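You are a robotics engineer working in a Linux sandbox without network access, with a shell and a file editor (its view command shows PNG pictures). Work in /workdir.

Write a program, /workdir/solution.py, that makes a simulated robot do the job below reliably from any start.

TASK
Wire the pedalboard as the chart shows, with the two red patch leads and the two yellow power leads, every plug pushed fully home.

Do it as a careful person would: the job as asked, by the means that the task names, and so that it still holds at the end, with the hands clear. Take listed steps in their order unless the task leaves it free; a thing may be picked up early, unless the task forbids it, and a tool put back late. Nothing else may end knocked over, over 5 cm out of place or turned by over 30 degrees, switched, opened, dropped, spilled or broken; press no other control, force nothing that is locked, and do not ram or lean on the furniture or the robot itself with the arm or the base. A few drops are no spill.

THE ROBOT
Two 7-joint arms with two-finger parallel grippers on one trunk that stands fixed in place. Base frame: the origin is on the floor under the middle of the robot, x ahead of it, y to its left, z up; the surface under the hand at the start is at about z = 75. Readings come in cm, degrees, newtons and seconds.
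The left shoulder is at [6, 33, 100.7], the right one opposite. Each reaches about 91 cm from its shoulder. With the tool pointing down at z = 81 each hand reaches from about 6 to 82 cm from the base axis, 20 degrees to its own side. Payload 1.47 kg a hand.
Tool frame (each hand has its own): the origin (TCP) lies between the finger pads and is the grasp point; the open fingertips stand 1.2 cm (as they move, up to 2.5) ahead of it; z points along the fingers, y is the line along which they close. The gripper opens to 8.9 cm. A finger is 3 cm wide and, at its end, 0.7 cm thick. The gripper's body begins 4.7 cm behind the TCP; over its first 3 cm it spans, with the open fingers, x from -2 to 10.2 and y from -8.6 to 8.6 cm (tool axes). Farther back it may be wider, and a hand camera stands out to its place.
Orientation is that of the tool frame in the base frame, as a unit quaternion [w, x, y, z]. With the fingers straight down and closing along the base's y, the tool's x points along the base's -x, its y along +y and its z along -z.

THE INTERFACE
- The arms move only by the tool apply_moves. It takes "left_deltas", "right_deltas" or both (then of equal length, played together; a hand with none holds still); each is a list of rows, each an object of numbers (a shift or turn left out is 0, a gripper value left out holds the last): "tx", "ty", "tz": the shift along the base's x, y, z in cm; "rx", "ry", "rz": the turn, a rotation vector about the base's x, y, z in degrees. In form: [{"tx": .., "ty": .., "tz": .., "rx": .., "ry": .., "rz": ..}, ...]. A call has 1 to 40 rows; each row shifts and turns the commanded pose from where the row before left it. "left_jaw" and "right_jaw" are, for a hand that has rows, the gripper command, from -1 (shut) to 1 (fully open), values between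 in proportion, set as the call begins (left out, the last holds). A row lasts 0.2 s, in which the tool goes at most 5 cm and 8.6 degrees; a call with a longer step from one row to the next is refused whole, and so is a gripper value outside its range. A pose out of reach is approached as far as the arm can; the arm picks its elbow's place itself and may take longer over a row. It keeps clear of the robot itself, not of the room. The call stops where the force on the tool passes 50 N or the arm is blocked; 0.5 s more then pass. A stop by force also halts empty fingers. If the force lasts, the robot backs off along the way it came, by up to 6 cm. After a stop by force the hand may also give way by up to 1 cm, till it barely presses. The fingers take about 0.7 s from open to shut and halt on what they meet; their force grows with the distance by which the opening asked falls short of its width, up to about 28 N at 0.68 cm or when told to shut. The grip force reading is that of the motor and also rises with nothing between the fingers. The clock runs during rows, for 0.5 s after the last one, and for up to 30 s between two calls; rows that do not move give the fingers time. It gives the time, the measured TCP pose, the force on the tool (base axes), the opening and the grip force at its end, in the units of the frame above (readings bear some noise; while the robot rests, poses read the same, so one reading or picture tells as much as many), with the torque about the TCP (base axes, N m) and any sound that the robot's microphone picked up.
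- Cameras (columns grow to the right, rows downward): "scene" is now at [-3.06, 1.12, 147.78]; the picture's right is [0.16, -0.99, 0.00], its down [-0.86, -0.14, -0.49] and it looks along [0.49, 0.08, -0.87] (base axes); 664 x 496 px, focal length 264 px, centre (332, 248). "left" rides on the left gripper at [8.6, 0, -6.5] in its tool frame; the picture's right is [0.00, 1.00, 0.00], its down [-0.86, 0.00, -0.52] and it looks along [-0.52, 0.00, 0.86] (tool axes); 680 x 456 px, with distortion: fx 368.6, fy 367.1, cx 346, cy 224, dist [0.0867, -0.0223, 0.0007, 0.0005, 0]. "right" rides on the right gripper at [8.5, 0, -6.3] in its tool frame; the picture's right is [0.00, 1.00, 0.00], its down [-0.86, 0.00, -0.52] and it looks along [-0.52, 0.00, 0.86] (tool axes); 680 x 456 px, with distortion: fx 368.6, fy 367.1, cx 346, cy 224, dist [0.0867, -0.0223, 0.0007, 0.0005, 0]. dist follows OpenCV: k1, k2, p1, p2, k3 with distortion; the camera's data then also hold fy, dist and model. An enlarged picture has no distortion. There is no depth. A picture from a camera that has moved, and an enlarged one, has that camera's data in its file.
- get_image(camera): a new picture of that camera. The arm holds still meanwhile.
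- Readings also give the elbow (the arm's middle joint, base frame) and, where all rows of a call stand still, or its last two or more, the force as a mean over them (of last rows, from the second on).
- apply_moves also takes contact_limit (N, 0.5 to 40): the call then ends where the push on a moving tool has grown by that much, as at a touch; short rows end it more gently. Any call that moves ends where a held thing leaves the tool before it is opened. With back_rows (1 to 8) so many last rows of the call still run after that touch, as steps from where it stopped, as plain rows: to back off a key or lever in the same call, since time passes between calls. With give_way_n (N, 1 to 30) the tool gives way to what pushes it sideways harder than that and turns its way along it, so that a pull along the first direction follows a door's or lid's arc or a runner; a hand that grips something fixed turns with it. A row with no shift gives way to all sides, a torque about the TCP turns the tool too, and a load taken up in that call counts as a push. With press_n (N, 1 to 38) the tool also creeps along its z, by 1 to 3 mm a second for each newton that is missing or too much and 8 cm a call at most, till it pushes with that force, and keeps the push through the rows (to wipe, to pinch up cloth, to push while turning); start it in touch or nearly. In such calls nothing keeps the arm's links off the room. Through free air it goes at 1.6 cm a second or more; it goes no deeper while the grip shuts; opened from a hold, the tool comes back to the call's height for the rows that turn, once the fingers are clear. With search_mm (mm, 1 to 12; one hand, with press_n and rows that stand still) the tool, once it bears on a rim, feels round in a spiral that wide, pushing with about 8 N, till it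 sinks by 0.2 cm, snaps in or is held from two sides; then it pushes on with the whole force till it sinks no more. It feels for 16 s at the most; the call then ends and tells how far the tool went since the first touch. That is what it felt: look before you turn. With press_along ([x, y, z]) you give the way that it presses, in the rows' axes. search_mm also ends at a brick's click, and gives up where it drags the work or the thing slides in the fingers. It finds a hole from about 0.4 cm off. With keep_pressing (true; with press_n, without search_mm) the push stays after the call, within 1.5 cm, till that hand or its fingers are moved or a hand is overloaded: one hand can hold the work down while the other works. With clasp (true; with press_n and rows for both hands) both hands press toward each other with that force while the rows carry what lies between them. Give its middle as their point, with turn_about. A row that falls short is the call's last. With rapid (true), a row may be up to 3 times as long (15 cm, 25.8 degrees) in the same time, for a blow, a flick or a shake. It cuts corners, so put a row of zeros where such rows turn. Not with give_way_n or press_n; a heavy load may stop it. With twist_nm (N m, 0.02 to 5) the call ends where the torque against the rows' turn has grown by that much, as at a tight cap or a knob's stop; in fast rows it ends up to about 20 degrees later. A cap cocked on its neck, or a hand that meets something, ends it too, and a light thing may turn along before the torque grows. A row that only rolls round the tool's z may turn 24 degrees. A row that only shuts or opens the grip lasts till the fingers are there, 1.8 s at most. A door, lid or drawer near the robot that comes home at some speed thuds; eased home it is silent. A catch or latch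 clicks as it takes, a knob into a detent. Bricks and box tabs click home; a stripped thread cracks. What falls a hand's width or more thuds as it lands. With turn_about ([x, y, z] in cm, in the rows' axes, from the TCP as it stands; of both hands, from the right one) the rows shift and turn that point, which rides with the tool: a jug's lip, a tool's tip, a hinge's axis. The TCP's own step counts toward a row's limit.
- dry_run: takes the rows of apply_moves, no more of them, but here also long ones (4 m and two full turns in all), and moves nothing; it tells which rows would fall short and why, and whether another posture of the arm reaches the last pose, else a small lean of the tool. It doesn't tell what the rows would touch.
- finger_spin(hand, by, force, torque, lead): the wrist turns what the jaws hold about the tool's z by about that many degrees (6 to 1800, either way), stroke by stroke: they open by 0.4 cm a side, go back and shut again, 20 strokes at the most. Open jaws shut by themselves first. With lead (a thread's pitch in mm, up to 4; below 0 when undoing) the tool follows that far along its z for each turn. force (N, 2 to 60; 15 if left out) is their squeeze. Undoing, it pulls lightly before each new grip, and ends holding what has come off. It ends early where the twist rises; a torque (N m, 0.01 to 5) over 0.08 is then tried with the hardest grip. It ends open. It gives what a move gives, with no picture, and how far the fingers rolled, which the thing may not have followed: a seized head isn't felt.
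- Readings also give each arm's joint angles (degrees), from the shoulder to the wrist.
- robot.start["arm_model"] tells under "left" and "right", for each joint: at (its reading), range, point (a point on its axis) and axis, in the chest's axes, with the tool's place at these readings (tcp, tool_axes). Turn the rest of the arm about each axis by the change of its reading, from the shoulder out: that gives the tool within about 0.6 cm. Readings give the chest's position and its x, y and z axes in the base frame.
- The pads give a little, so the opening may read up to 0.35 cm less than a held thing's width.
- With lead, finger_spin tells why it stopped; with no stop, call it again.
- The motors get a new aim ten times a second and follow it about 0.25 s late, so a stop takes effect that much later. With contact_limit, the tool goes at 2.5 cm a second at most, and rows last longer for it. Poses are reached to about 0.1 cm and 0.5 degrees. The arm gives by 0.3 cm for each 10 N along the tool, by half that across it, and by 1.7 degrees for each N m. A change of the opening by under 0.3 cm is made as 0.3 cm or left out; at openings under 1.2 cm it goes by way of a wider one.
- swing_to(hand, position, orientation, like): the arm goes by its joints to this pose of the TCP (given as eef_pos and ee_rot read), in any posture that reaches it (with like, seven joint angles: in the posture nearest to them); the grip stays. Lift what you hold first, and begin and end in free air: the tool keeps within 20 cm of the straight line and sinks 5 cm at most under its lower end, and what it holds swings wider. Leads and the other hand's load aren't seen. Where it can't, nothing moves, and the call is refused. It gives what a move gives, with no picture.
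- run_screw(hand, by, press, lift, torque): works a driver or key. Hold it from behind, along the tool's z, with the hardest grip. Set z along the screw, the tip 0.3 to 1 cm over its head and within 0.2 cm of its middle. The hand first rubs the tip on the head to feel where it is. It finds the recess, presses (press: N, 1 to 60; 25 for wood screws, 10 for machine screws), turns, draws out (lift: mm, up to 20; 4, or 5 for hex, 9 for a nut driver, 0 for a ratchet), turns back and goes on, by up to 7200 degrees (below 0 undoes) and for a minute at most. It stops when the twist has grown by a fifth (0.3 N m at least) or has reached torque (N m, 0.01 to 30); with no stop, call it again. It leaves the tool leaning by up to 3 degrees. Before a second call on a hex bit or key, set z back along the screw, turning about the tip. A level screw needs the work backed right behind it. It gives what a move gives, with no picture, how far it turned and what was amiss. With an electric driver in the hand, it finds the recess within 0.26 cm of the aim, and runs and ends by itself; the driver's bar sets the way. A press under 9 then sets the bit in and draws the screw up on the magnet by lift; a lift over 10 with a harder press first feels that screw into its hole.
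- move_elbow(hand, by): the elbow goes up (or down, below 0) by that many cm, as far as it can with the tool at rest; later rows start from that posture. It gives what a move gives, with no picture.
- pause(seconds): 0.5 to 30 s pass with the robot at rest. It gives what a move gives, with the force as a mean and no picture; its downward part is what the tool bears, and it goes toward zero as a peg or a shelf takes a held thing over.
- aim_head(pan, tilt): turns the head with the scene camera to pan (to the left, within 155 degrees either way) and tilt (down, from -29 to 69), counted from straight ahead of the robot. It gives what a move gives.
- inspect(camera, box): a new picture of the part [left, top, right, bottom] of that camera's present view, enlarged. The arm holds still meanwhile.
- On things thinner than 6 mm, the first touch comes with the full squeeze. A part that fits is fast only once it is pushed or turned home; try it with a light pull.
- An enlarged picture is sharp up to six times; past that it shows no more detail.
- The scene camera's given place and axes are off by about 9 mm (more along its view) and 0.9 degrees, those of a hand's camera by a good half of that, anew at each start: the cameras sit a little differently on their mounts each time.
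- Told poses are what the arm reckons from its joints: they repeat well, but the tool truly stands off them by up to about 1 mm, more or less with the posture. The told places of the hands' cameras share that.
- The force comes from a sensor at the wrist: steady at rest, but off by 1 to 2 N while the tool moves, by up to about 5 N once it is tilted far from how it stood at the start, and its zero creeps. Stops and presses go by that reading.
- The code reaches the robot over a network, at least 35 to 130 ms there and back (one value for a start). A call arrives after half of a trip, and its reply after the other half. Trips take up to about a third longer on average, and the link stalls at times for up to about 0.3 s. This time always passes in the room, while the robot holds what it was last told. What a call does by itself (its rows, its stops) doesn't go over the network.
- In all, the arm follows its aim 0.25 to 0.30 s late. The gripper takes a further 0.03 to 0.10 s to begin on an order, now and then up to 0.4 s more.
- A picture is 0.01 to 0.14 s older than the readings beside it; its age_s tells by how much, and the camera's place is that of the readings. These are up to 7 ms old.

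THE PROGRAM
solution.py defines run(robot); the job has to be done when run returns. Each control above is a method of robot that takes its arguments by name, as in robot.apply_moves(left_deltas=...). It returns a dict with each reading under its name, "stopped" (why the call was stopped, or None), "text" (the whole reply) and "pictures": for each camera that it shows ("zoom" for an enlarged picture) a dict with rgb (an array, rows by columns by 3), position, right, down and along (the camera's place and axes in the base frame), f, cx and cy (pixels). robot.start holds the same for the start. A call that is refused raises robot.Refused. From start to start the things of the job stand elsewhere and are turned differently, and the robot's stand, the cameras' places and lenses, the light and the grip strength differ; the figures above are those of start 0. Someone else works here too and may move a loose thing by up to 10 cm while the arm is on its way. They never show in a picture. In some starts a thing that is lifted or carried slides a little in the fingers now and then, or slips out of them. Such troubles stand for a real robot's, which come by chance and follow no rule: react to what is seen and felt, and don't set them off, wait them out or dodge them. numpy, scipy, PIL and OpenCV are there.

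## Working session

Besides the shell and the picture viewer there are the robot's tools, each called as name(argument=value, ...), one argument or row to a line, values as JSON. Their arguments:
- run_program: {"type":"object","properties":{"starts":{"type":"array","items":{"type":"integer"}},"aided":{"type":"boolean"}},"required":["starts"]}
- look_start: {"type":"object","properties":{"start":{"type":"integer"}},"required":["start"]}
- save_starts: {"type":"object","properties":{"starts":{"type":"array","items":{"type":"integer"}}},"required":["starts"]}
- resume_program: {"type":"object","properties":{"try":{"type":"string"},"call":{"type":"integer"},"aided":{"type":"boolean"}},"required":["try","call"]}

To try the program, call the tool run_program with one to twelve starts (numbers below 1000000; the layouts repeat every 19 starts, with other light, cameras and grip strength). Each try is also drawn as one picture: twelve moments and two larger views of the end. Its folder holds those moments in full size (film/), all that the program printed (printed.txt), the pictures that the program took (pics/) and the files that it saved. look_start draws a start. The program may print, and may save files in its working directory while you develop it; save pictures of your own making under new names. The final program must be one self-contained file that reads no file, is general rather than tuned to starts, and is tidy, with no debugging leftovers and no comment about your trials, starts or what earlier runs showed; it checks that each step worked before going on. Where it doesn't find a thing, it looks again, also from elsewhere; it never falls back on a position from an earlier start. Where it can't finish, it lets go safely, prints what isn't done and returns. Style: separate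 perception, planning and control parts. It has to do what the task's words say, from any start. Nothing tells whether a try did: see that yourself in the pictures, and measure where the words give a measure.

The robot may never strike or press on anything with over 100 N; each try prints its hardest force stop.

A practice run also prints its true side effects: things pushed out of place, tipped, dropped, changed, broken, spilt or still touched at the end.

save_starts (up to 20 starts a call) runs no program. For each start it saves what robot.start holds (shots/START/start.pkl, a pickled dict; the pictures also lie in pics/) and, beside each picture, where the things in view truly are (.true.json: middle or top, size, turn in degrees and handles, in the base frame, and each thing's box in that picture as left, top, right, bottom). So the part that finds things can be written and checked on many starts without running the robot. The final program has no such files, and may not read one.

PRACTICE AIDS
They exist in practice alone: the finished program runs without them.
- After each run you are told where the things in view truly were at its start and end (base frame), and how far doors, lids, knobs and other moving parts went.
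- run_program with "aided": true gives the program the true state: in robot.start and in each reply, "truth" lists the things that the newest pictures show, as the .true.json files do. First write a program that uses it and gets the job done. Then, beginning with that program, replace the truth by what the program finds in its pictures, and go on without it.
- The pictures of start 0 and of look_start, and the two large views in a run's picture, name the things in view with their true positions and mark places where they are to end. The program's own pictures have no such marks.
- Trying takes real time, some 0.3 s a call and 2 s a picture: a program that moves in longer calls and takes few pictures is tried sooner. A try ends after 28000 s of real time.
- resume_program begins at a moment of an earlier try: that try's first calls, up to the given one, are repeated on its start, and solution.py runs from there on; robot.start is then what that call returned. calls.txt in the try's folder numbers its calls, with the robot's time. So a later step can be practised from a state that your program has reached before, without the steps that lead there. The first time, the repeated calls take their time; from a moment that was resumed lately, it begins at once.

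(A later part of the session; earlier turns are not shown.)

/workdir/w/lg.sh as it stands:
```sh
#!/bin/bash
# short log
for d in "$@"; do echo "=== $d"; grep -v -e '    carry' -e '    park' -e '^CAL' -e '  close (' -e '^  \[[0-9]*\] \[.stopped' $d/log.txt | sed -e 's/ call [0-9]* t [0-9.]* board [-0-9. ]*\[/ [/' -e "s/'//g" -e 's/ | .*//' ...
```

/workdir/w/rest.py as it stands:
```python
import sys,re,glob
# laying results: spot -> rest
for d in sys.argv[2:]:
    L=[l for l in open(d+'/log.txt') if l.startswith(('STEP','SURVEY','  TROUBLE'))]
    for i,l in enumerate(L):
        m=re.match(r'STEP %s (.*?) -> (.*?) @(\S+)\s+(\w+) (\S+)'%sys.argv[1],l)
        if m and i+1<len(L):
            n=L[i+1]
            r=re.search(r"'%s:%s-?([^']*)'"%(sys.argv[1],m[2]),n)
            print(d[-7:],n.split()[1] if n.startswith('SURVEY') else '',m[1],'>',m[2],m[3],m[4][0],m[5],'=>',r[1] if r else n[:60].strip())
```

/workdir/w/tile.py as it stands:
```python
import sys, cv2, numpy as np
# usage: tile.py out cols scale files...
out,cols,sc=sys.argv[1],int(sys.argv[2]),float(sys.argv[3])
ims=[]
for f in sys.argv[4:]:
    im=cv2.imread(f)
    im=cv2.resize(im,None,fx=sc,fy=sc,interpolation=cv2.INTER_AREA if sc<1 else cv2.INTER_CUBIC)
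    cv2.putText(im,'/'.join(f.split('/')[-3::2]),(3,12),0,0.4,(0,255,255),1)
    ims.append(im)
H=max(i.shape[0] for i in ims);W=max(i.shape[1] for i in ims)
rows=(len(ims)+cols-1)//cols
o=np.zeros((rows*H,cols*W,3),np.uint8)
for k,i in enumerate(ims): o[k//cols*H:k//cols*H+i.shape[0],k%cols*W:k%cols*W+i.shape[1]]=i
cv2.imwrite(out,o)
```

```bash
cd /workdir; python3 w/rest.py y runs/018*; W=150 w/lg.sh runs/018_start97 runs/018_start102 runs/018_start103 | grep -v -e "  push True True" -e "  held" ; head -20 runs/018_start98/log.txt | cut -c1-200
```

```text
tart100 6 (17.6,11.4,-87) > chorus DC (19.5,-29.8) r -88->0 => 
tart100 7 chorus DC > chorus DC (19.5,-23.8) r 0->0 => 
tart100 8 chorus DC > chorus DC (19.5,-29.8) r 0->0 => (25.4,-12.2,-127)
tart100 12 (17.3,-9.0,102) > delay DC (16.0,-30.2) r 101->0 => (4.4,-14.6,0)
tart100 14 delay DC > delay DC (23.0,-30.2) r 0->0 => (9.0,-13.3,26)
tart100 15 delay DC > delay DC (16.0,-30.2) r 0->0 => (9.6,-11.3,51)
tart100 16 delay DC > delay DC (23.0,-30.2) r 0->0 => (8.8,-13.9,25)
tart100 17 delay DC > delay DC (16.0,-30.2) r 0->0 => (6.2,-11.6,51)
tart101 7 (23.2,-0.8,76) > chorus DC (16.0,-29.8) r 76->0 => (6.6,13.1,67)
tart101 8 chorus DC > chorus DC (16.0,-23.8) r 0->0 => (13.8,-12.9,-84)
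tart101 10 (21.8,11.3,-129) > delay DC (16.0,-30.2) r -129->0 => (17.9,-30.0,-88)
tart102 6 (22.0,4.0,-99) > supply 9V (23.0,13.6) l -103->-4 => (15.8,-2.0,94)
tart103 6 (19.9,12.8,-105) > supply 9V (23.0,13.6) l -103->1 => 
tart103 7 supply 9V > supply 9V (23.0,7.6) l 1->1 => (16.3,-30.3,-113)
tart104 6 (16.1,-13.6,112) > chorus DC (19.5,-29.8) r 112->0 => (22.2,-14.1,-117)
tart104 8 (20.1,14.6,-73) > delay DC (19.5,-30.2) r -74->0 => (24.2,-6.6,98)
tart104 9 delay DC > delay DC (19.5,-30.2) r 0->0 => 
tart104 10 delay DC > delay DC (19.5,-30.2) r 0->0 => (23.1,-27.3,-108)
tart105 16 (16.8,-6.2,89) > delay DC (19.5,29.8) l 93->4 => (10.8,13.8,81)
tart106 6 (12.7,19.9,-117) > chorus DC (16.0,-29.8) r -111->6 => (15.8,-14.9,-77)
tart106 8 (23.7,3.5,69) > delay DC (16.0,-30.2) r 75->6 => (2.2,-6.1,32)
tart106 9 delay DC > delay DC (23.0,-30.2) r 6->6 => (5.4,-11.5,9)
tart106 10 delay DC > delay DC (16.0,-30.2) r 6->6 => (6.3,-5.1,43)
tart106 11 delay DC > delay DC (23.0,-30.2) r 6->6 => (6.2,-13.5,0)
start95 6 (14.2,22.6,-93) > chorus DC (16.0,-29.8) r -89->3 => (14.0,-14.2,-86)
start95 8 (21.0,5.8,85) > delay DC (16.0,-30.2) r 89->3 => (3.4,-17.3,-10)
start95 9 delay DC > delay DC (23.0,-30.2) r 3->3 => (16.7,-26.7,-86)
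start96 8 (19.8,2.0,-134) > chorus DC (23.0,30.2) l -135->-1 => 
start96 9 chorus DC > supply 9V (23.0,13.6) r -1->-1 => (3.3,-23.7,-62)
start96 10 supply 9V > supply 12V (23.0,11.4) r -1->-1 => (19.2,0.1,78)
start96 13 (20.0,-14.2,94) > supply 9V (23.0,7.6) r 92->-1 => (18.9,-3.3,83)
start99 8 (15.9,6.9,-86) > chorus DC (19.5,-29.8) r -90->-3 => (22.6,-13.6,-120)
start99 10 (21.4,1.2,119) > delay DC (16.0,-30.2) r 115->-3 => (2.7,-20.4,-24)
start99 11 delay DC > delay DC (16.0,-30.2) r -3->-3 => 
start99 12 delay DC > delay DC (16.0,-30.2) r -3->-3 => (23.1,-22.6,-124)
=== runs/018_start97
SURVEY 1 [r:(10.4,-14.5,106)-(4.6,-12.9,106), r:(10.6,6.7,-103)-(4.7,5.4,-104), y:(24.2,1.4,88)-(18.2,1.1,89), y:(19.0,-6.1,-95)-(25.0,-5.6,-95)]
STEP r (10.6,6.7,-103) -> chorus IN @(12.0,29.0)  left -102->1 c0.3
  TROUBLE 46 left hand: stopped in row 4 (left hand): the held thing left the tool
SURVEY 2 [r:(10.4,-14.5,106)-(4.6,-12.9,106), r:(4.9,5.4,-101)-(11.3,6.7,-105), y:(24.2,1.4,88)-(18.2,1.1,88), y:(25.0,-5.6,-95)-(19.0,-6.1,-95)]
STEP r (10.4,-14.5,106) -> chorus OUT @(12.0,-16.6)  right 107->1 c1.1
SURVEY 3 [r:chorus OUT-(12.9,-9.3,-72), r:(4.9,5.4,-101)-(11.3,6.7,-104), y:(18.2,1.1,88)-(24.1,1.4,88), y:(19.0,-6.1,-96)-(25.0,-5.6,-95)]
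STEP r (12.9,-9.3,-72) -> delay IN   left -71->1 c0.6
SURVEY 4 [R2 r:(4.9,5.4,-101)-(11.3,6.7,-107), y:(24.2,1.4,88)-(18.2,1.1,88), y:(19.0,-6.1,-95)-(25.0,-5.6,-95)]
STEP r (11.3,6.7,-107) -> chorus IN @(12.0,29.0)  left -105->1 c5.6
  swing left
SURVEY 5 [r:chorus IN-(12.9,22.3,73), R2 y:(24.2,1.4,88)-(18.2,1.1,89), y:(19.0,-6.1,-96)-(25.0,-5.6,-95)]
STEP r (12.9,22.3,73) -> fuzz OUT   left 75->1 c0.6
SURVEY 6 [R1 R2 y:(24.2,1.4,88)-(18.2,1.1,88), y:(25.0,-5.6,-95)-(19.0,-6.1,-95)]
STEP y cable(17.5,-11.6) -> (13.3,-20.3)   right 99->99 c10.3
SURVEY 7 [R1 R2 y:(21.9,-7.1,-86)-(23.5,-7.4,-85), y:(23.0,-6.1,95)-(24.7,-6.7,98)]
STEP y cable(18.6,3.5) -> (14.8,7.2)   left -112->-112 c11.6
  [230] [heard: thud, thud, thud, thud]
  TROUBLE 235 the fingers shut to 0.0 cm
SURVEY 8 [R1 r:chorus OUT-delay IN]
SURVEY 9 [R1 r:chorus OUT-delay IN]
SURVEY 10 [R1 r:chorus OUT-delay IN]
SURVEY 11 [R1 r:chorus OUT-delay IN]
SURVEY 12 [R1 r:chorus OUT-delay IN]
SURVEY 13 [R1 r:chorus OUT-delay IN]
SURVEY 14 [R1 r:chorus OUT-delay IN]
SURVEY 15 [R1 r:chorus OUT-delay IN]
SURVEY 16 [R1 r:chorus OUT-delay IN]
SURVEY 17 [R1 r:chorus OUT-delay IN]
END real 550 s
=== runs/018_start102
SURVEY 1 [r:(10.3,-11.6,104)-(4.4,-10.3,104), r:(12.3,12.9,-99)-(6.4,12.1,-99), y:(21.9,4.0,-98)-(16.0,3.3,-99), y:(21.6,-9.7,76)-(15.8,-11.3,75)]
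STEP r (10.3,-11.6,104) -> delay IN @(12.0,-21.4)  right 100->-4 c1.6
SURVEY 2 [r:delay IN-(12.7,-14.5,-73), r:(12.3,12.9,-98)-(6.4,12.1,-99), y:(21.9,4.0,-98)-(16.0,3.3,-99), y:(21.6,-9.7,75)-(17.8,-10.7,86)]
STEP r (12.7,-14.5,-73) -> chorus OUT   left -77->-4 c1.2
SURVEY 3 [R2 r:(12.3,12.9,-99)-(6.4,12.1,-99), y:(16.0,3.3,-99)-(21.9,4.0,-99), y:(17.8,-10.8,85)-(21.6,-9.7,75)]
STEP r (6.4,12.1,-99) -> chorus IN @(12.0,-9.0)  left -104->-4 c1.4
  swing left
SURVEY 4 [r:chorus IN-(12.8,-1.7,-71), R2 y:(22.0,4.0,-98)-(16.0,3.2,-99), y:(17.9,-10.8,86)-(21.6,-9.7,75)]
STEP r (12.8,-1.7,-71) -> fuzz OUT   left -76->-4 c1.1
SURVEY 5 [R1 R2 y:(22.0,4.0,-99)-(16.1,3.2,-98), y:(17.9,-10.8,85)-(21.7,-9.7,75)]
STEP y (22.0,4.0,-99) -> supply 9V @(23.0,13.6)  left -103->-4 c4.2
SURVEY 6 [R1 R2 y:supply 9V-(15.8,-2.0,94), y:(19.3,-10.7,89)-(21.7,-9.7,75)]
STEP y (15.8,-2.0,94) -> chorus DC   left 89->-4 c1.2
  swing left
SURVEY 7 [R1 R2 Y2, y:(21.7,-9.7,75)-(19.3,-10.7,90)]
STEP y cable(24.6,-19.5) -> (25.3,-23.5)   left -114->-114 c7.7
  TROUBLE 276 the fingers shut to 0.0 cm
  [280] [heard: thud, thud]
SURVEY 8 [R1 R2 Y2]
SURVEY 9 [R1 R2 Y2]
SURVEY 10 [R1 R2 Y2]
SURVEY 11 [R1 R2 Y2]
SURVEY 12 [R1 R2 Y2]
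SURVEY 13 [R1 R2 Y2]
SURVEY 14 [R1 R2 Y2]
SURVEY 15 [R1 R2 Y2]
SURVEY 16 [R1 R2 Y2]
SURVEY 17 [R1 R2 Y2]
END real 618 s
=== runs/018_start103
SURVEY 1 [r:(5.2,-19.7,91)-(11.1,-19.7,91), r:(9.3,16.9,-98)-(3.4,16.2,-98), y:(20.9,13.2,-115)-(15.5,10.7,-115), y:(20.7,-6.7,87)-(14.7,-7.0,88)]
STEP r (9.3,16.9,-98) -> chorus IN @(12.0,29.0)  left -97->1 c3.0
  TROUBLE 44 left hand: stopped in row 7 (left hand): TOUCH
SURVEY 2 [r:chorus IN-(12.9,22.0,74), r:(5.2,-19.8,91)-(11.1,-19.7,91), y:(20.7,-6.7,87)-(14.7,-7.0,88), y:(19.9,12.8,-105)]
STEP r (12.9,22.0,74) -> fuzz OUT   left 76->1 c2.7
SURVEY 3 [R1 r:(5.2,-19.8,91)-(11.1,-19.7,91), y:(19.9,12.8,-105)-(15.5,10.7,-115), y:(20.7,-6.7,87)-(14.7,-7.0,88)]
STEP r (11.1,-19.7,91) -> delay IN @(12.0,-21.4)  right 93->1 c3.4
SURVEY 4 [R1 r:delay IN-(13.0,-15.3,-71), y:(19.9,12.8,-105)-(15.5,10.7,-115), y:(14.6,-7.0,90)-(20.3,-6.7,86)]
STEP r (13.0,-15.3,-71)^ -> chorus OUT   left -70->1 c3.2
SURVEY 5 [R1 R2 y:(19.9,12.8,-105)-(15.5,10.7,-115), y:(23.6,-8.4,125)-(26.3,-8.3,115)]
STEP y (19.9,12.8,-105) -> supply 9V @(23.0,13.6)  left -103->1 c5.5
SURVEY 6 [R1 R2 y:(23.6,-8.4,125)-(26.3,-8.3,115), y:supply 9V]
STEP y supply 9V -> supply 9V @(23.0,7.6)  left 1->1 c12.8
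  [245] [heard: pop]
  pull 1.09:-4/1 0.94:-6/2 0.18:1/3 -0.01:-0/3 -0.38:-0/2 -0.73:-1/3 -2.98:-0/3
SURVEY 7 [R1 R2 y:supply 9V-(16.3,-30.3,-113), y:(23.7,-8.3,126)-(26.3,-8.3,115)]
STEP y (16.3,-30.3,-113) -> chorus DC   left -112->1 c2.7
SURVEY 8 [R1 R2 Y2, y:(23.7,-8.3,126)-(26.4,-8.3,115)]
STEP y cable(21.0,-11.8) -> (18.0,-14.9)   left -52->-52 c7.7
  [317] [heard: thud, thud]
SURVEY 9 [R1 R2 Y2]
SURVEY 10 [R1 R2 Y2]
SURVEY 11 [R1 R2 Y2]
SURVEY 12 [R1 R2 Y2]
SURVEY 13 [R1 R2 Y2]
SURVEY 14 [R1 R2 Y2]
SURVEY 15 [R1 R2 Y2]
SURVEY 16 [R1 R2 Y2]
SURVEY 17 [R1 R2 Y2]
END real 791 s
    park right [-9.82, -33.91, 125.88] [-2.9, -41.6, -19.2, 131.3, -12.6, 88.5, -87.2]
    park left [34.3, 23.99, 102.0] [-157.7, -96.6, 27.4, 121.0, 52.3, 144.6, 175.3]
  TROUBLE 14 the pedalboard isn't in view
    park right [-9.82, -33.91, 125.88] [-2.8, -41.6, -19.1, 131.4, -12.6, 88.5, -87.2]
    park left [34.3, 23.99, 102.0] [-157.7, -96.5, 27.5, 121.0, 52.3, 144.6, 175.3]
    park right [-9.82, -33.91, 125.88] [-2.8, -41.6, -19.1, 131.4, -12.6, 88.5, -87.2]
    park left [34.3, 23.99, 102.0] [-157.7, -96.5, 27.5, 121.0, 52.3, 144.6, 175.3]
  TROUBLE 26 the pedalboard isn't in view
    park right [-9.82, -33.91, 125.88] [-2.8, -41.6, -19.1, 131.4, -12.6, 88.5, -87.2]
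    park left [34.3, 23.99, 102.0] [-157.7, -96.5, 27.5, 121.0, 52.3, 144.6, 175.3]
    park right [-9.82, -33.91, 125.88] [-2.8, -41.6, -19.1, 131.4, -12.6, 88.5, -87.2]
    park left [34.3, 23.99, 102.0] [-157.7, -96.5, 27.5, 121.0, 52.3, 144.6, 175.3]
  TROUBLE 38 the pedalboard isn't in view
    park right [-9.82, -33.91, 125.88] [-2.8, -41.6, -19.1, 131.4, -12.6, 88.5, -87.2]
    park left [34.3, 23.99, 102.0] [-157.7, -96.5, 27.5, 121.0, 52.3, 144.6, 175.3]
    park right [-9.82, -33.91, 125.88] [-2.8, -41.6, -19.1, 131.4, -12.6, 88.5, -87.2]
    park left [34.3, 23.99, 102.0] [-157.7, -96.5, 27.5, 121.0, 52.3, 144.6, 175.3]
  TROUBLE 50 the pedalboard isn't in view
    park right [-9.82, -33.91, 125.88] [-2.8, -41.6, -19.1, 131.4, -12.6, 88.5, -87.2]
    park left [34.3, 23.99, 102.0] [-157.7, -96.5, 27.5, 121.0, 52.3, 144.6, 175.3]
```

```bash
cd /workdir && r=runs/018_start; python3 w/tile.py w/t.png 4 0.45 ${r}100/sv0{5,6,7,8}.jpg ${r}100/sv{12,14,15,17}.jpg ${r}101/sv0{6,7,8}.jpg ${r}101/sv10.jpg ${r}106/sv{07,08,09,11}.jpg ${r}104/sv0{7,8,9}.jpg ${r}104/sv10.jpg ${r}96/sv{07,08,09,10}.jpg
```

```text
(no output)
```

View /workdir/w/t.png

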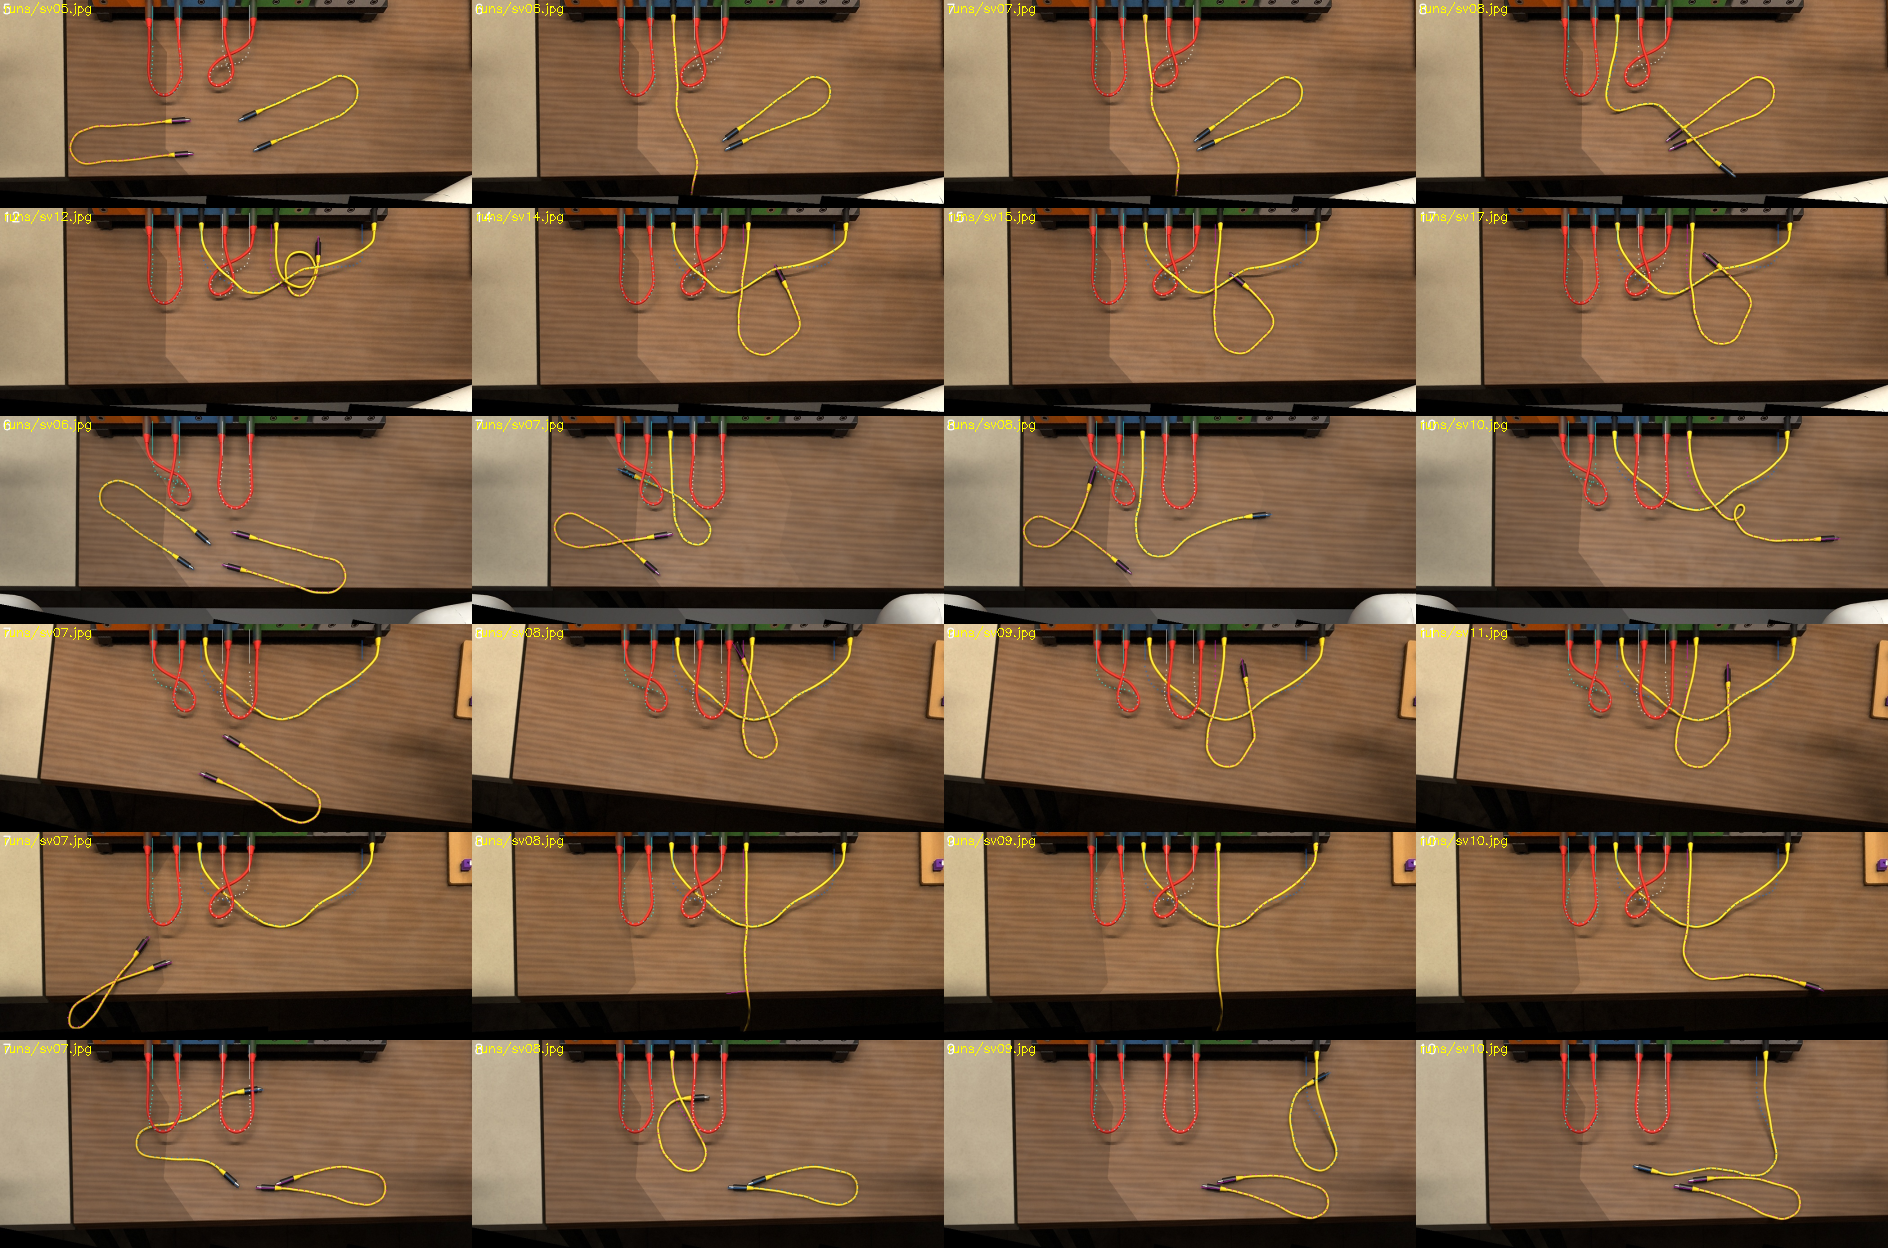

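```bash
cd /workdir && r=runs/018_start; python3 w/tile.py w/t.png 3 0.6 ${r}97/sv0{6,7}.jpg ${r}102/sv0{1,7}.jpg ${r}103/sv0{1,4,5,8}.jpg ${r}105/sv0{1,2,5,8}.jpg; W=130 w/lg.sh runs/018_start105 | grep -v -e "  push True True" -e "  held" | head -60
```

```text
=== runs/018_start105
SURVEY 1 [r:(11.8,15.6,-92)-(5.6,15.6,-90), r:(6.6,-11.4,93)-(12.6,-11.5,93), y:(14.1,4.3,-119)-(8.7,1.7,-118), y:(21.7,-6.3,91)-(
STEP y (14.1,4.3,-119) -> (21.0,4.0)   left -115->-115 c-3.6
SURVEY 2 [r:(6.6,-11.4,92)-(12.6,-11.5,93), r:(5.8,15.6,-89), y:(20.5,4.5,-127)-(9.0,0.3,-117), y:(21.7,-6.3,91)-(15.7,-6.5,91)]
STEP r (6.6,-11.4,92) -> delay IN @(12.0,16.6)  left 96->3 c3.3
SURVEY 3 [r:delay IN, r:(5.8,15.6,-89), y:(21.7,-6.3,92)-(15.7,-6.5,91), y:(20.5,4.5,-127)]
STEP r delay IN -> chorus OUT @(12.0,21.4)  left 3->3 c13.4
  [110] [heard: pop]
  pull 3.06:-7/1 2.90:-9/1 2.61:-9/1 2.33:-9/1 1.78:-3/1 1.49:-3/0 0.93:-0/1 0.65:-0/1 0.30:-0/0 0.12:-0/0 -0.20:0/0 -0.53:-0/0 -3
SURVEY 4 [r:chorus OUT-(12.0,19.8,62), r:(5.8,15.6,-89), y:(20.5,4.5,-127)-(8.9,0.3,-117), y:(21.7,-6.3,91)-(15.7,-6.5,91)]
STEP r (12.0,19.8,62)^ -> delay IN   left 66->3 c3.5
  close None
  TROUBLE 150 the plug isnt where it was seen
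SURVEY 5 [r:chorus OUT-(12.0,19.8,63), r:(5.9,15.6,-89), y:(20.5,4.5,-127)-(8.9,0.3,-117), y:(21.7,-6.3,91)-(15.7,-6.5,90)]
STEP r (12.0,19.8,63)^ -> delay IN   left 66->3 c7.5
  close None
  push True False n 22 peak 22.3 end(u,v,h) [-2.69  0.02 -0.48]
SURVEY 6 [r:chorus OUT-(8.5,-1.6,-55), r:(6.3,15.8,-91), y:(21.1,4.9,-129)-(9.7,0.9,-115), y:(22.6,-5.8,89)-(16.6,-6.1,89)]
STEP r (8.5,-1.6,-55) -> delay IN   right 129->184 c6.4
  push True False n 19 peak 18.0 end(u,v,h) [-2.73 -0.08 -0.08]
  TROUBLE 239 right hand: stopped in row 1 (right hand): TOUCH
SURVEY 7 [R2 r:(6.3,15.8,-91), y:(22.7,-5.8,89)-(16.6,-6.1,90), y:(21.1,5.0,-130)-(11.7,1.8,-121)]
STEP r delay IN -> delay IN  RESEAT left -175->-175 c-17.4
SURVEY 8 [R2 r:(6.4,15.8,-91), y:(21.1,5.0,-130)-(11.7,1.8,-122), y:(22.7,-5.7,89)-(16.7,-6.1,89)]
STEP r (6.4,15.8,-91)^ -> chorus IN @(12.0,-9.0)  left -87->4 c7.3
  TROUBLE 272 left hand: stopped in row 7 (left hand): TOUCH
SURVEY 9 [R2 r:(6.4,15.8,-92), y:(21.1,5.0,-130)-(11.7,1.8,-123), y:(22.7,-5.7,89)-(16.7,-6.1,90)]
STEP r (6.4,15.8,-92)^ -> chorus IN @(12.0,29.0)  left -87->4 c18.6
  [286] [stops so far: 1, the hardest at 50 N, stopped in row 7 (left hand): the force on the tool passed its limit at 50 N (the r
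  TROUBLE 286 left hand: stopped in row 7 (left hand): the force on the tool passed its limit at 50 N (the readings are from after
  [287] [stops so far: 1, the hardest at 50 N]
  [288] [stops so far: 1, the hardest at 50 N]
  [289] [stops so far: 1, the hardest at 50 N]
  [290] [stops so far: 1, the hardest at 50 N]
  [291] [stops so far: 1, the hardest at 50 N]
SURVEY 10 [R2 r:(6.4,15.8,-91), y:(21.1,4.9,-130)-(11.7,1.8,-122), y:(22.7,-5.8,89)-(16.7,-6.1,89)]
STEP r (6.4,15.8,-91)^ -> chorus IN @(12.0,-9.0)  left -87->4 c15.3
  [296] [stops so far: 1, the hardest at 50 N]
  [298] [stops so far: 1, the hardest at 50 N]
  [299] [stops so far: 1, the hardest at 50 N]
  [300] [stops so far: 1, the hardest at 50 N]
  [301] [stops so far: 1, the hardest at 50 N]
  [302] [stops so far: 1, the hardest at 50 N]
  [303] [stops so far: 1, the hardest at 50 N]
  [304] [stops so far: 1, the hardest at 50 N]
  [306] [stops so far: 1, the hardest at 50 N]
  [307] [stops so far: 1, the hardest at 50 N]
  [308] [stops so far: 1, the hardest at 50 N]
  [309] [stops so far: 1, the hardest at 50 N]
  [310] [stops so far: 1, the hardest at 50 N]
  [311] [stops so far: 1, the hardest at 50 N]
  [312] [stops so far: 1, the hardest at 50 N]
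  [313] [stops so far: 1, the hardest at 50 N]
  [314] [stops so far: 1, the hardest at 50 N]
  [315] [stops so far: 1, the hardest at 50 N]
  [316] [stops so far: 1, the hardest at 50 N]
  [317] [stops so far: 1, the hardest at 50 N]
  [318] [stops so far: 1, the hardest at 50 N]
  [319] [stops so far: 1, the hardest at 50 N]
  [320] [stops so far: 1, the hardest at 50 N]
```

View /workdir/w/t.png

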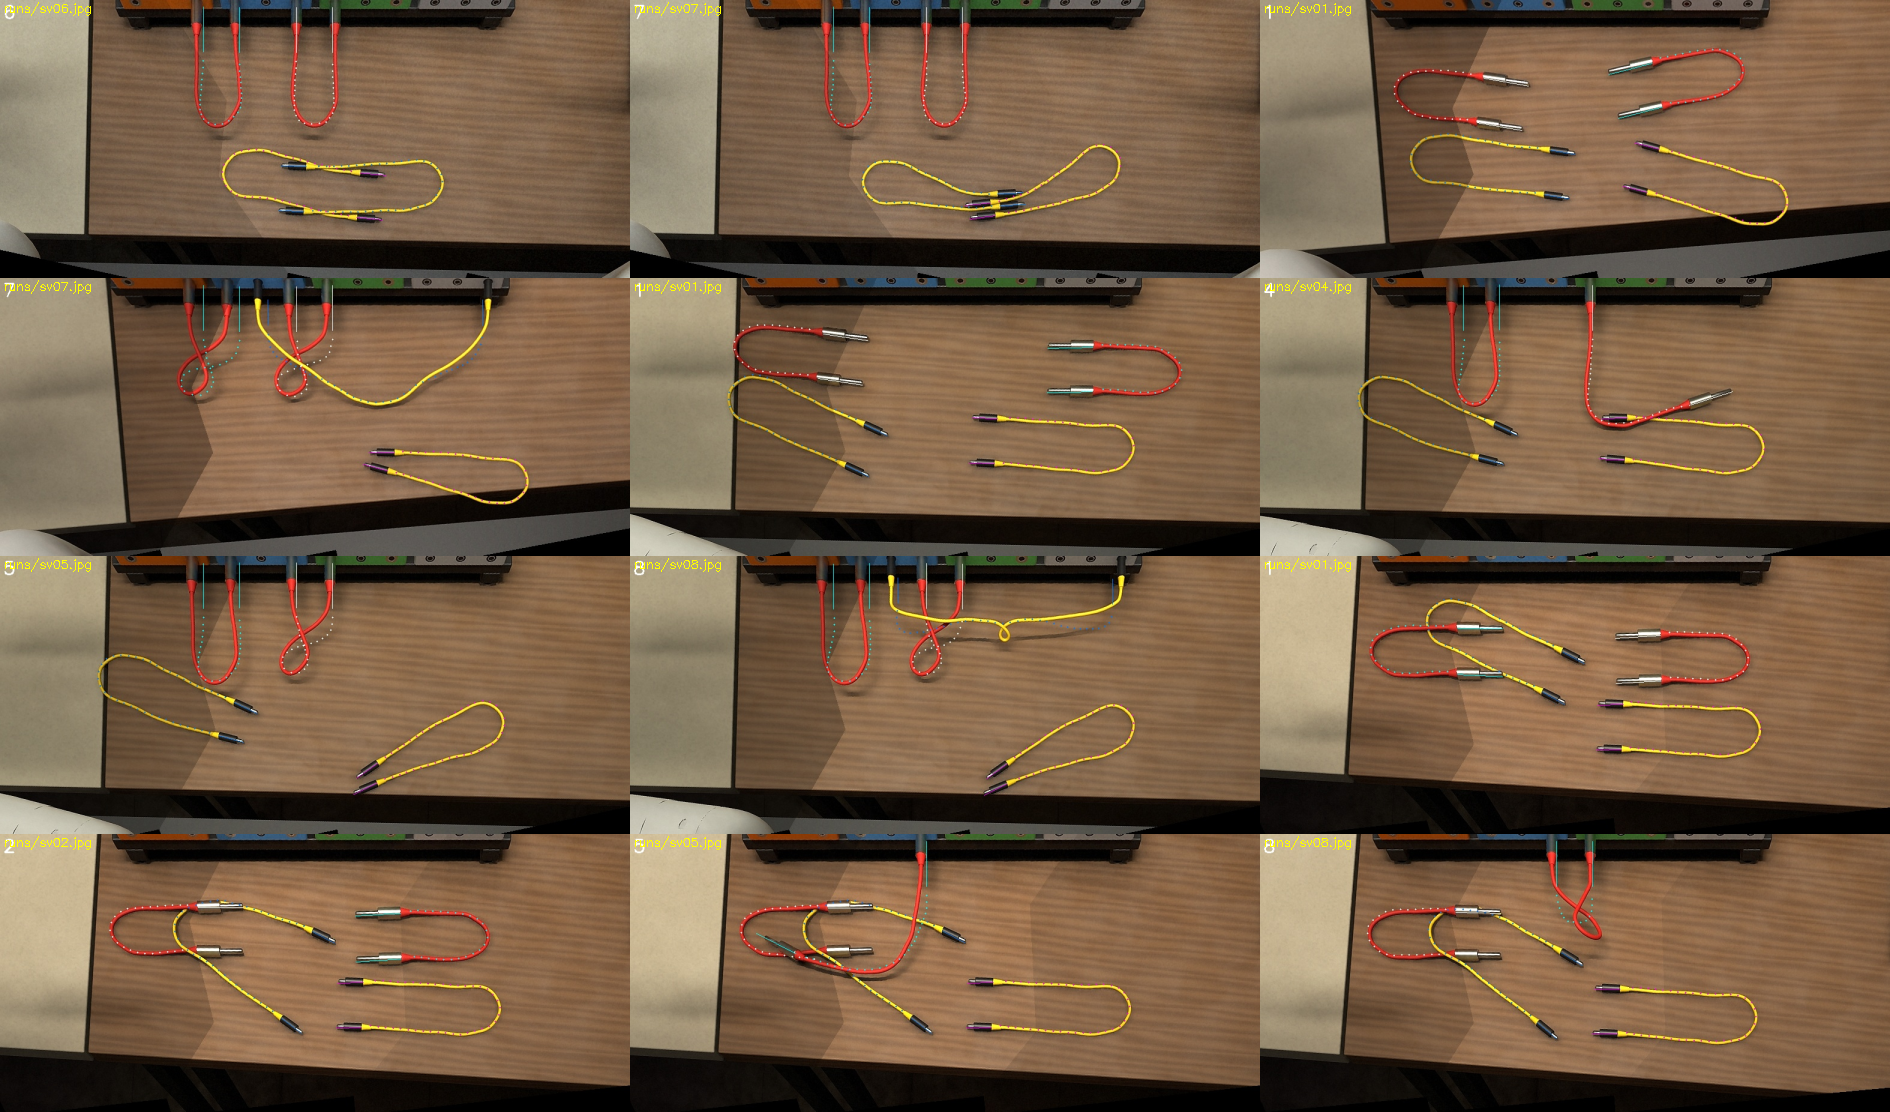

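```bash
cd /workdir && sed -n 262,292p runs/018_start105/calls.txt | cut -c1-200; grep -n -e "park left" runs/018_start105/log.txt | cut -c1-120 | uniq -f1 | head -20; grep -B8 -A3 "TROUBLE 44" runs/018_start103/log.txt | cut -c1-250; sed -n 38,48p runs/018_start103/calls.txt | cut -c1-160; for d in runs/018*; do grep -m2 "park" $d/log.txt | tr '\n' ' '; echo; done
```

```text
262 476.4 s apply_moves
263 480.2 s apply_moves
264 480.3 s inspect
265 480.3 s inspect
266 480.4 s inspect
267 483.9 s dry_run
268 486.5 s apply_moves
269 486.5 s get_image
270 487.6 s apply_moves
271 490.4 s apply_moves
272 492.4 s apply_moves
273 493.8 s apply_moves
274 495.9 s apply_moves
275 497.3 s apply_moves
276 500.5 s apply_moves
277 503.6 s apply_moves
278 503.7 s inspect
279 503.7 s inspect
280 503.8 s inspect
281 507.4 s dry_run
282 509.9 s apply_moves
283 510.0 s get_image
284 511.0 s apply_moves
285 513.8 s apply_moves
286 515.7 s apply_moves
287 517.1 s apply_moves
288 519.3 s apply_moves
289 520.7 s apply_moves
290 523.9 s apply_moves
291 526.9 s apply_moves
292 526.9 s inspect
1:    park left [-10.8, 46.82, 121.01] [31.3, -54.8, -36.3, 129.3, -29.3, 98.4, -66.1]
3:    park left [-8.4, 53.69, 116.49] [47.5, -65.7, -39.7, 127.8, -37.7, 107.5, -54.7]
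11:    park left [-7.69, 54.69, 115.82] [50.1, -67.1, -40.1, 127.1, -38.7, 109.2, -52.8]
25:    park left [-10.59, 47.4, 120.7] [32.8, -55.5, -36.8, 128.9, -30.0, 99.0, -65.5]
37:    park left [-10.62, 47.21, 120.91] [32.2, -55.1, -36.7, 129.2, -29.6, 98.5, -66.0]
43:    park left [-10.39, 48.3, 120.3] [34.7, -56.6, -37.4, 129.1, -31.3, 99.7, -63.9]
53:    park left [-11.1, 41.1, 123.7] [17.2, -48.0, -30.6, 130.5, -22.1, 92.7, -75.7]
65:    park left [-10.89, 40.9, 123.89] [16.7, -47.4, -30.2, 130.2, -21.7, 92.8, -75.9]
71:    park left [-10.99, 41.38, 123.59] [18.0, -48.0, -30.9, 130.2, -22.5, 93.1, -74.8]
78:    park left [-11.0, 41.99, 123.41] [19.8, -48.7, -31.7, 130.0, -23.4, 93.7, -74.1]
90:    park left [-11.01, 42.89, 123.11] [21.9, -49.5, -32.8, 129.7, -24.2, 94.6, -72.8]
137:    park left [-9.8, 50.3, 118.98] [39.6, -59.7, -38.5, 128.6, -33.7, 102.3, -60.1]
149:    park left [-9.2, 52.22, 117.6] [43.8, -63.0, -39.4, 128.2, -35.7, 104.8, -57.0]
165:    park left [-8.59, 53.2, 116.98] [46.3, -64.3, -39.9, 127.5, -36.8, 106.5, -55.5]
222:    park left [-10.8, 46.1, 121.5] [29.7, -53.6, -35.8, 129.4, -28.3, 97.6, -67.4]
266:    park left [-10.91, 39.41, 124.31] [12.9, -46.2, -28.3, 130.7, -20.1, 91.6, -78.5]
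308:    park left [-10.79, 46.09, 121.5] [29.6, -53.8, -35.8, 129.4, -28.4, 97.6, -67.2]
323:    park left [-10.79, 45.8, 121.59] [29.0, -53.3, -35.6, 129.4, -27.9, 97.3, -67.7]
366:    park left [-10.48, 46.69, 121.41] [31.3, -53.8, -36.5, 128.8, -29.0, 98.1, -66.6]
    park left [-10.59, 37.71, 124.99] [8.1, -44.3, -25.8, 130.8, -17.6, 90.4, -81.2]
    park left [-11.0, 41.31, 123.69] [17.9, -47.8, -30.9, 130.0, -22.5, 93.4, -75.3]
    park right [-10.2, -36.19, 125.5] [4.0, -42.8, -23.6, 130.8, -15.6, 89.9, -83.4]
CAL [ 0.5  -0.47  0.05 -0.34 -0.04  0.4 ] [ 0.23  0.19 -0.75 -0.01  0.51 -0.5 ] [-0.17 -0.05  0.26  0.1  -0.49 -0.35]
SURVEY 1 call 38 t 49.1 board 47.23 9.42 1.37 ['r:(5.2,-19.7,91)-(11.1,-19.7,91)', 'r:(9.3,16.9,-98)-(3.4,16.2,-98)', 'y:(20.9,13.2,-115)-(15.5,10.7,-115)', 'y:(20.7,-6.7,87)-(14.7,-7.0,88)'] {}
STEP r (9.3,16.9,-98) -> chorus IN @(12.0,29.0)  left -97->1 c3.0
  close (9.3,16.9,-96)
  [44] ["stopped in row 7 (left hand): the force on the tool changed by as much as was asked; the commanded pose now lies on the row's line, as far along as the tool got"]
  TROUBLE 44 left hand: stopped in row 7 (left hand): the force on the tool changed by as much as was asked; the commanded pose now lies on the row's line, as far along as the tool got
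    carry 47 truth-prior [ 0.22 -0.07 -0.06] tilt 89 yaw -0 1.37
    carry 48 truth-prior [ 0.23 -0.05 -0.03] tilt 89 yaw -0 1.37
    carry 49 truth-prior [ 0.21 -0.05 -0.02] tilt 89 yaw -0 1.37
38 54.6 s inspect
39 58.9 s dry_run
40 61.3 s apply_moves
41 61.4 s get_image
42 62.4 s apply_moves
43 65.2 s apply_moves
44 67.3 s apply_moves
45 68.3 s apply_moves
46 70.1 s apply_moves
47 98.1 s apply_moves
48 100.1 s apply_moves
    park left [-9.7, 33.61, 126.0] [-3.9, -41.3, -18.6, 131.3, -12.2, 88.3, -87.6]     park right [-11.01, -44.21, 122.51] [25.1, -51.2, -34.0, 129.6, -26.0, 95.6, -70.7] 
    park right [-10.89, -40.1, 124.21] [14.8, -46.6, -29.4, 130.4, -20.7, 92.3, -77.0]     park left [-10.4, 36.21, 125.29] [3.9, -43.2, -23.4, 131.1, -15.5, 89.6, -83.4] 
    park right [-10.68, -38.32, 124.7] [9.8, -45.0, -26.7, 130.9, -18.6, 90.7, -79.9]     park left [-9.7, 50.99, 118.52] [40.9, -61.0, -38.9, 128.5, -34.3, 103.1, -59.4] 
    park right [-9.41, -32.88, 126.2] [-6.3, -40.8, -17.2, 131.4, -11.1, 88.0, -89.1]     park left [-10.59, 37.71, 124.99] [8.1, -44.3, -25.8, 130.8, -17.6, 90.4, -81.2] 
    park right [-10.81, -39.2, 124.51] [12.4, -45.7, -28.2, 130.6, -19.7, 91.3, -78.5]     park left [-11.01, 39.79, 124.21] [13.8, -46.5, -29.0, 130.7, -20.3, 91.8, -77.8] 
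    park left [-10.8, 46.82, 121.01] [31.3, -54.8, -36.3, 129.3, -29.3, 98.4, -66.1]     park right [-9.5, -33.11, 126.12] [-5.6, -40.9, -17.7, 131.4, -11.3, 88.0, -88.8] 
    park right [-10.81, -45.79, 121.6] [29.0, -53.3, -35.7, 129.3, -28.0, 97.2, -68.0]     park left [-9.51, 33.1, 126.09] [-5.6, -41.0, -17.5, 131.4, -11.4, 88.0, -88.7] 
    park left [-10.21, 36.41, 125.51] [4.4, -42.8, -23.7, 130.7, -15.8, 89.8, -83.2]     park right [-11.02, -44.3, 122.28] [25.3, -51.5, -34.2, 129.7, -26.1, 95.7, -70.2] 
    park right [-11.0, -44.81, 122.09] [26.6, -52.1, -34.7, 129.5, -26.7, 96.1, -69.5]     park left [-8.9, 31.69, 126.39] [-10.2, -39.9, -14.6, 131.3, -9.4, 87.7, -91.1] 
    park left [-10.3, 36.2, 125.41] [4.0, -43.0, -23.5, 130.9, -15.5, 89.7, -83.8]     park right [-10.99, -43.81, 122.62] [24.0, -50.7, -33.9, 129.9, -25.4, 95.0, -71.5] 
    park right [-9.82, -33.91, 125.88] [-2.9, -41.6, -19.2, 131.3, -12.6, 88.5, -87.2]     park left [34.3, 23.99, 102.0] [-157.7, -96.6, 27.4, 121.0, 52.3, 144.6, 175.3] 
    park right [-10.89, -39.29, 124.43] [12.5, -46.0, -28.1, 130.6, -20.0, 91.6, -78.3]     park left [-10.9, 39.89, 124.2] [14.3, -46.4, -28.9, 130.4, -20.6, 92.0, -77.2] 
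```

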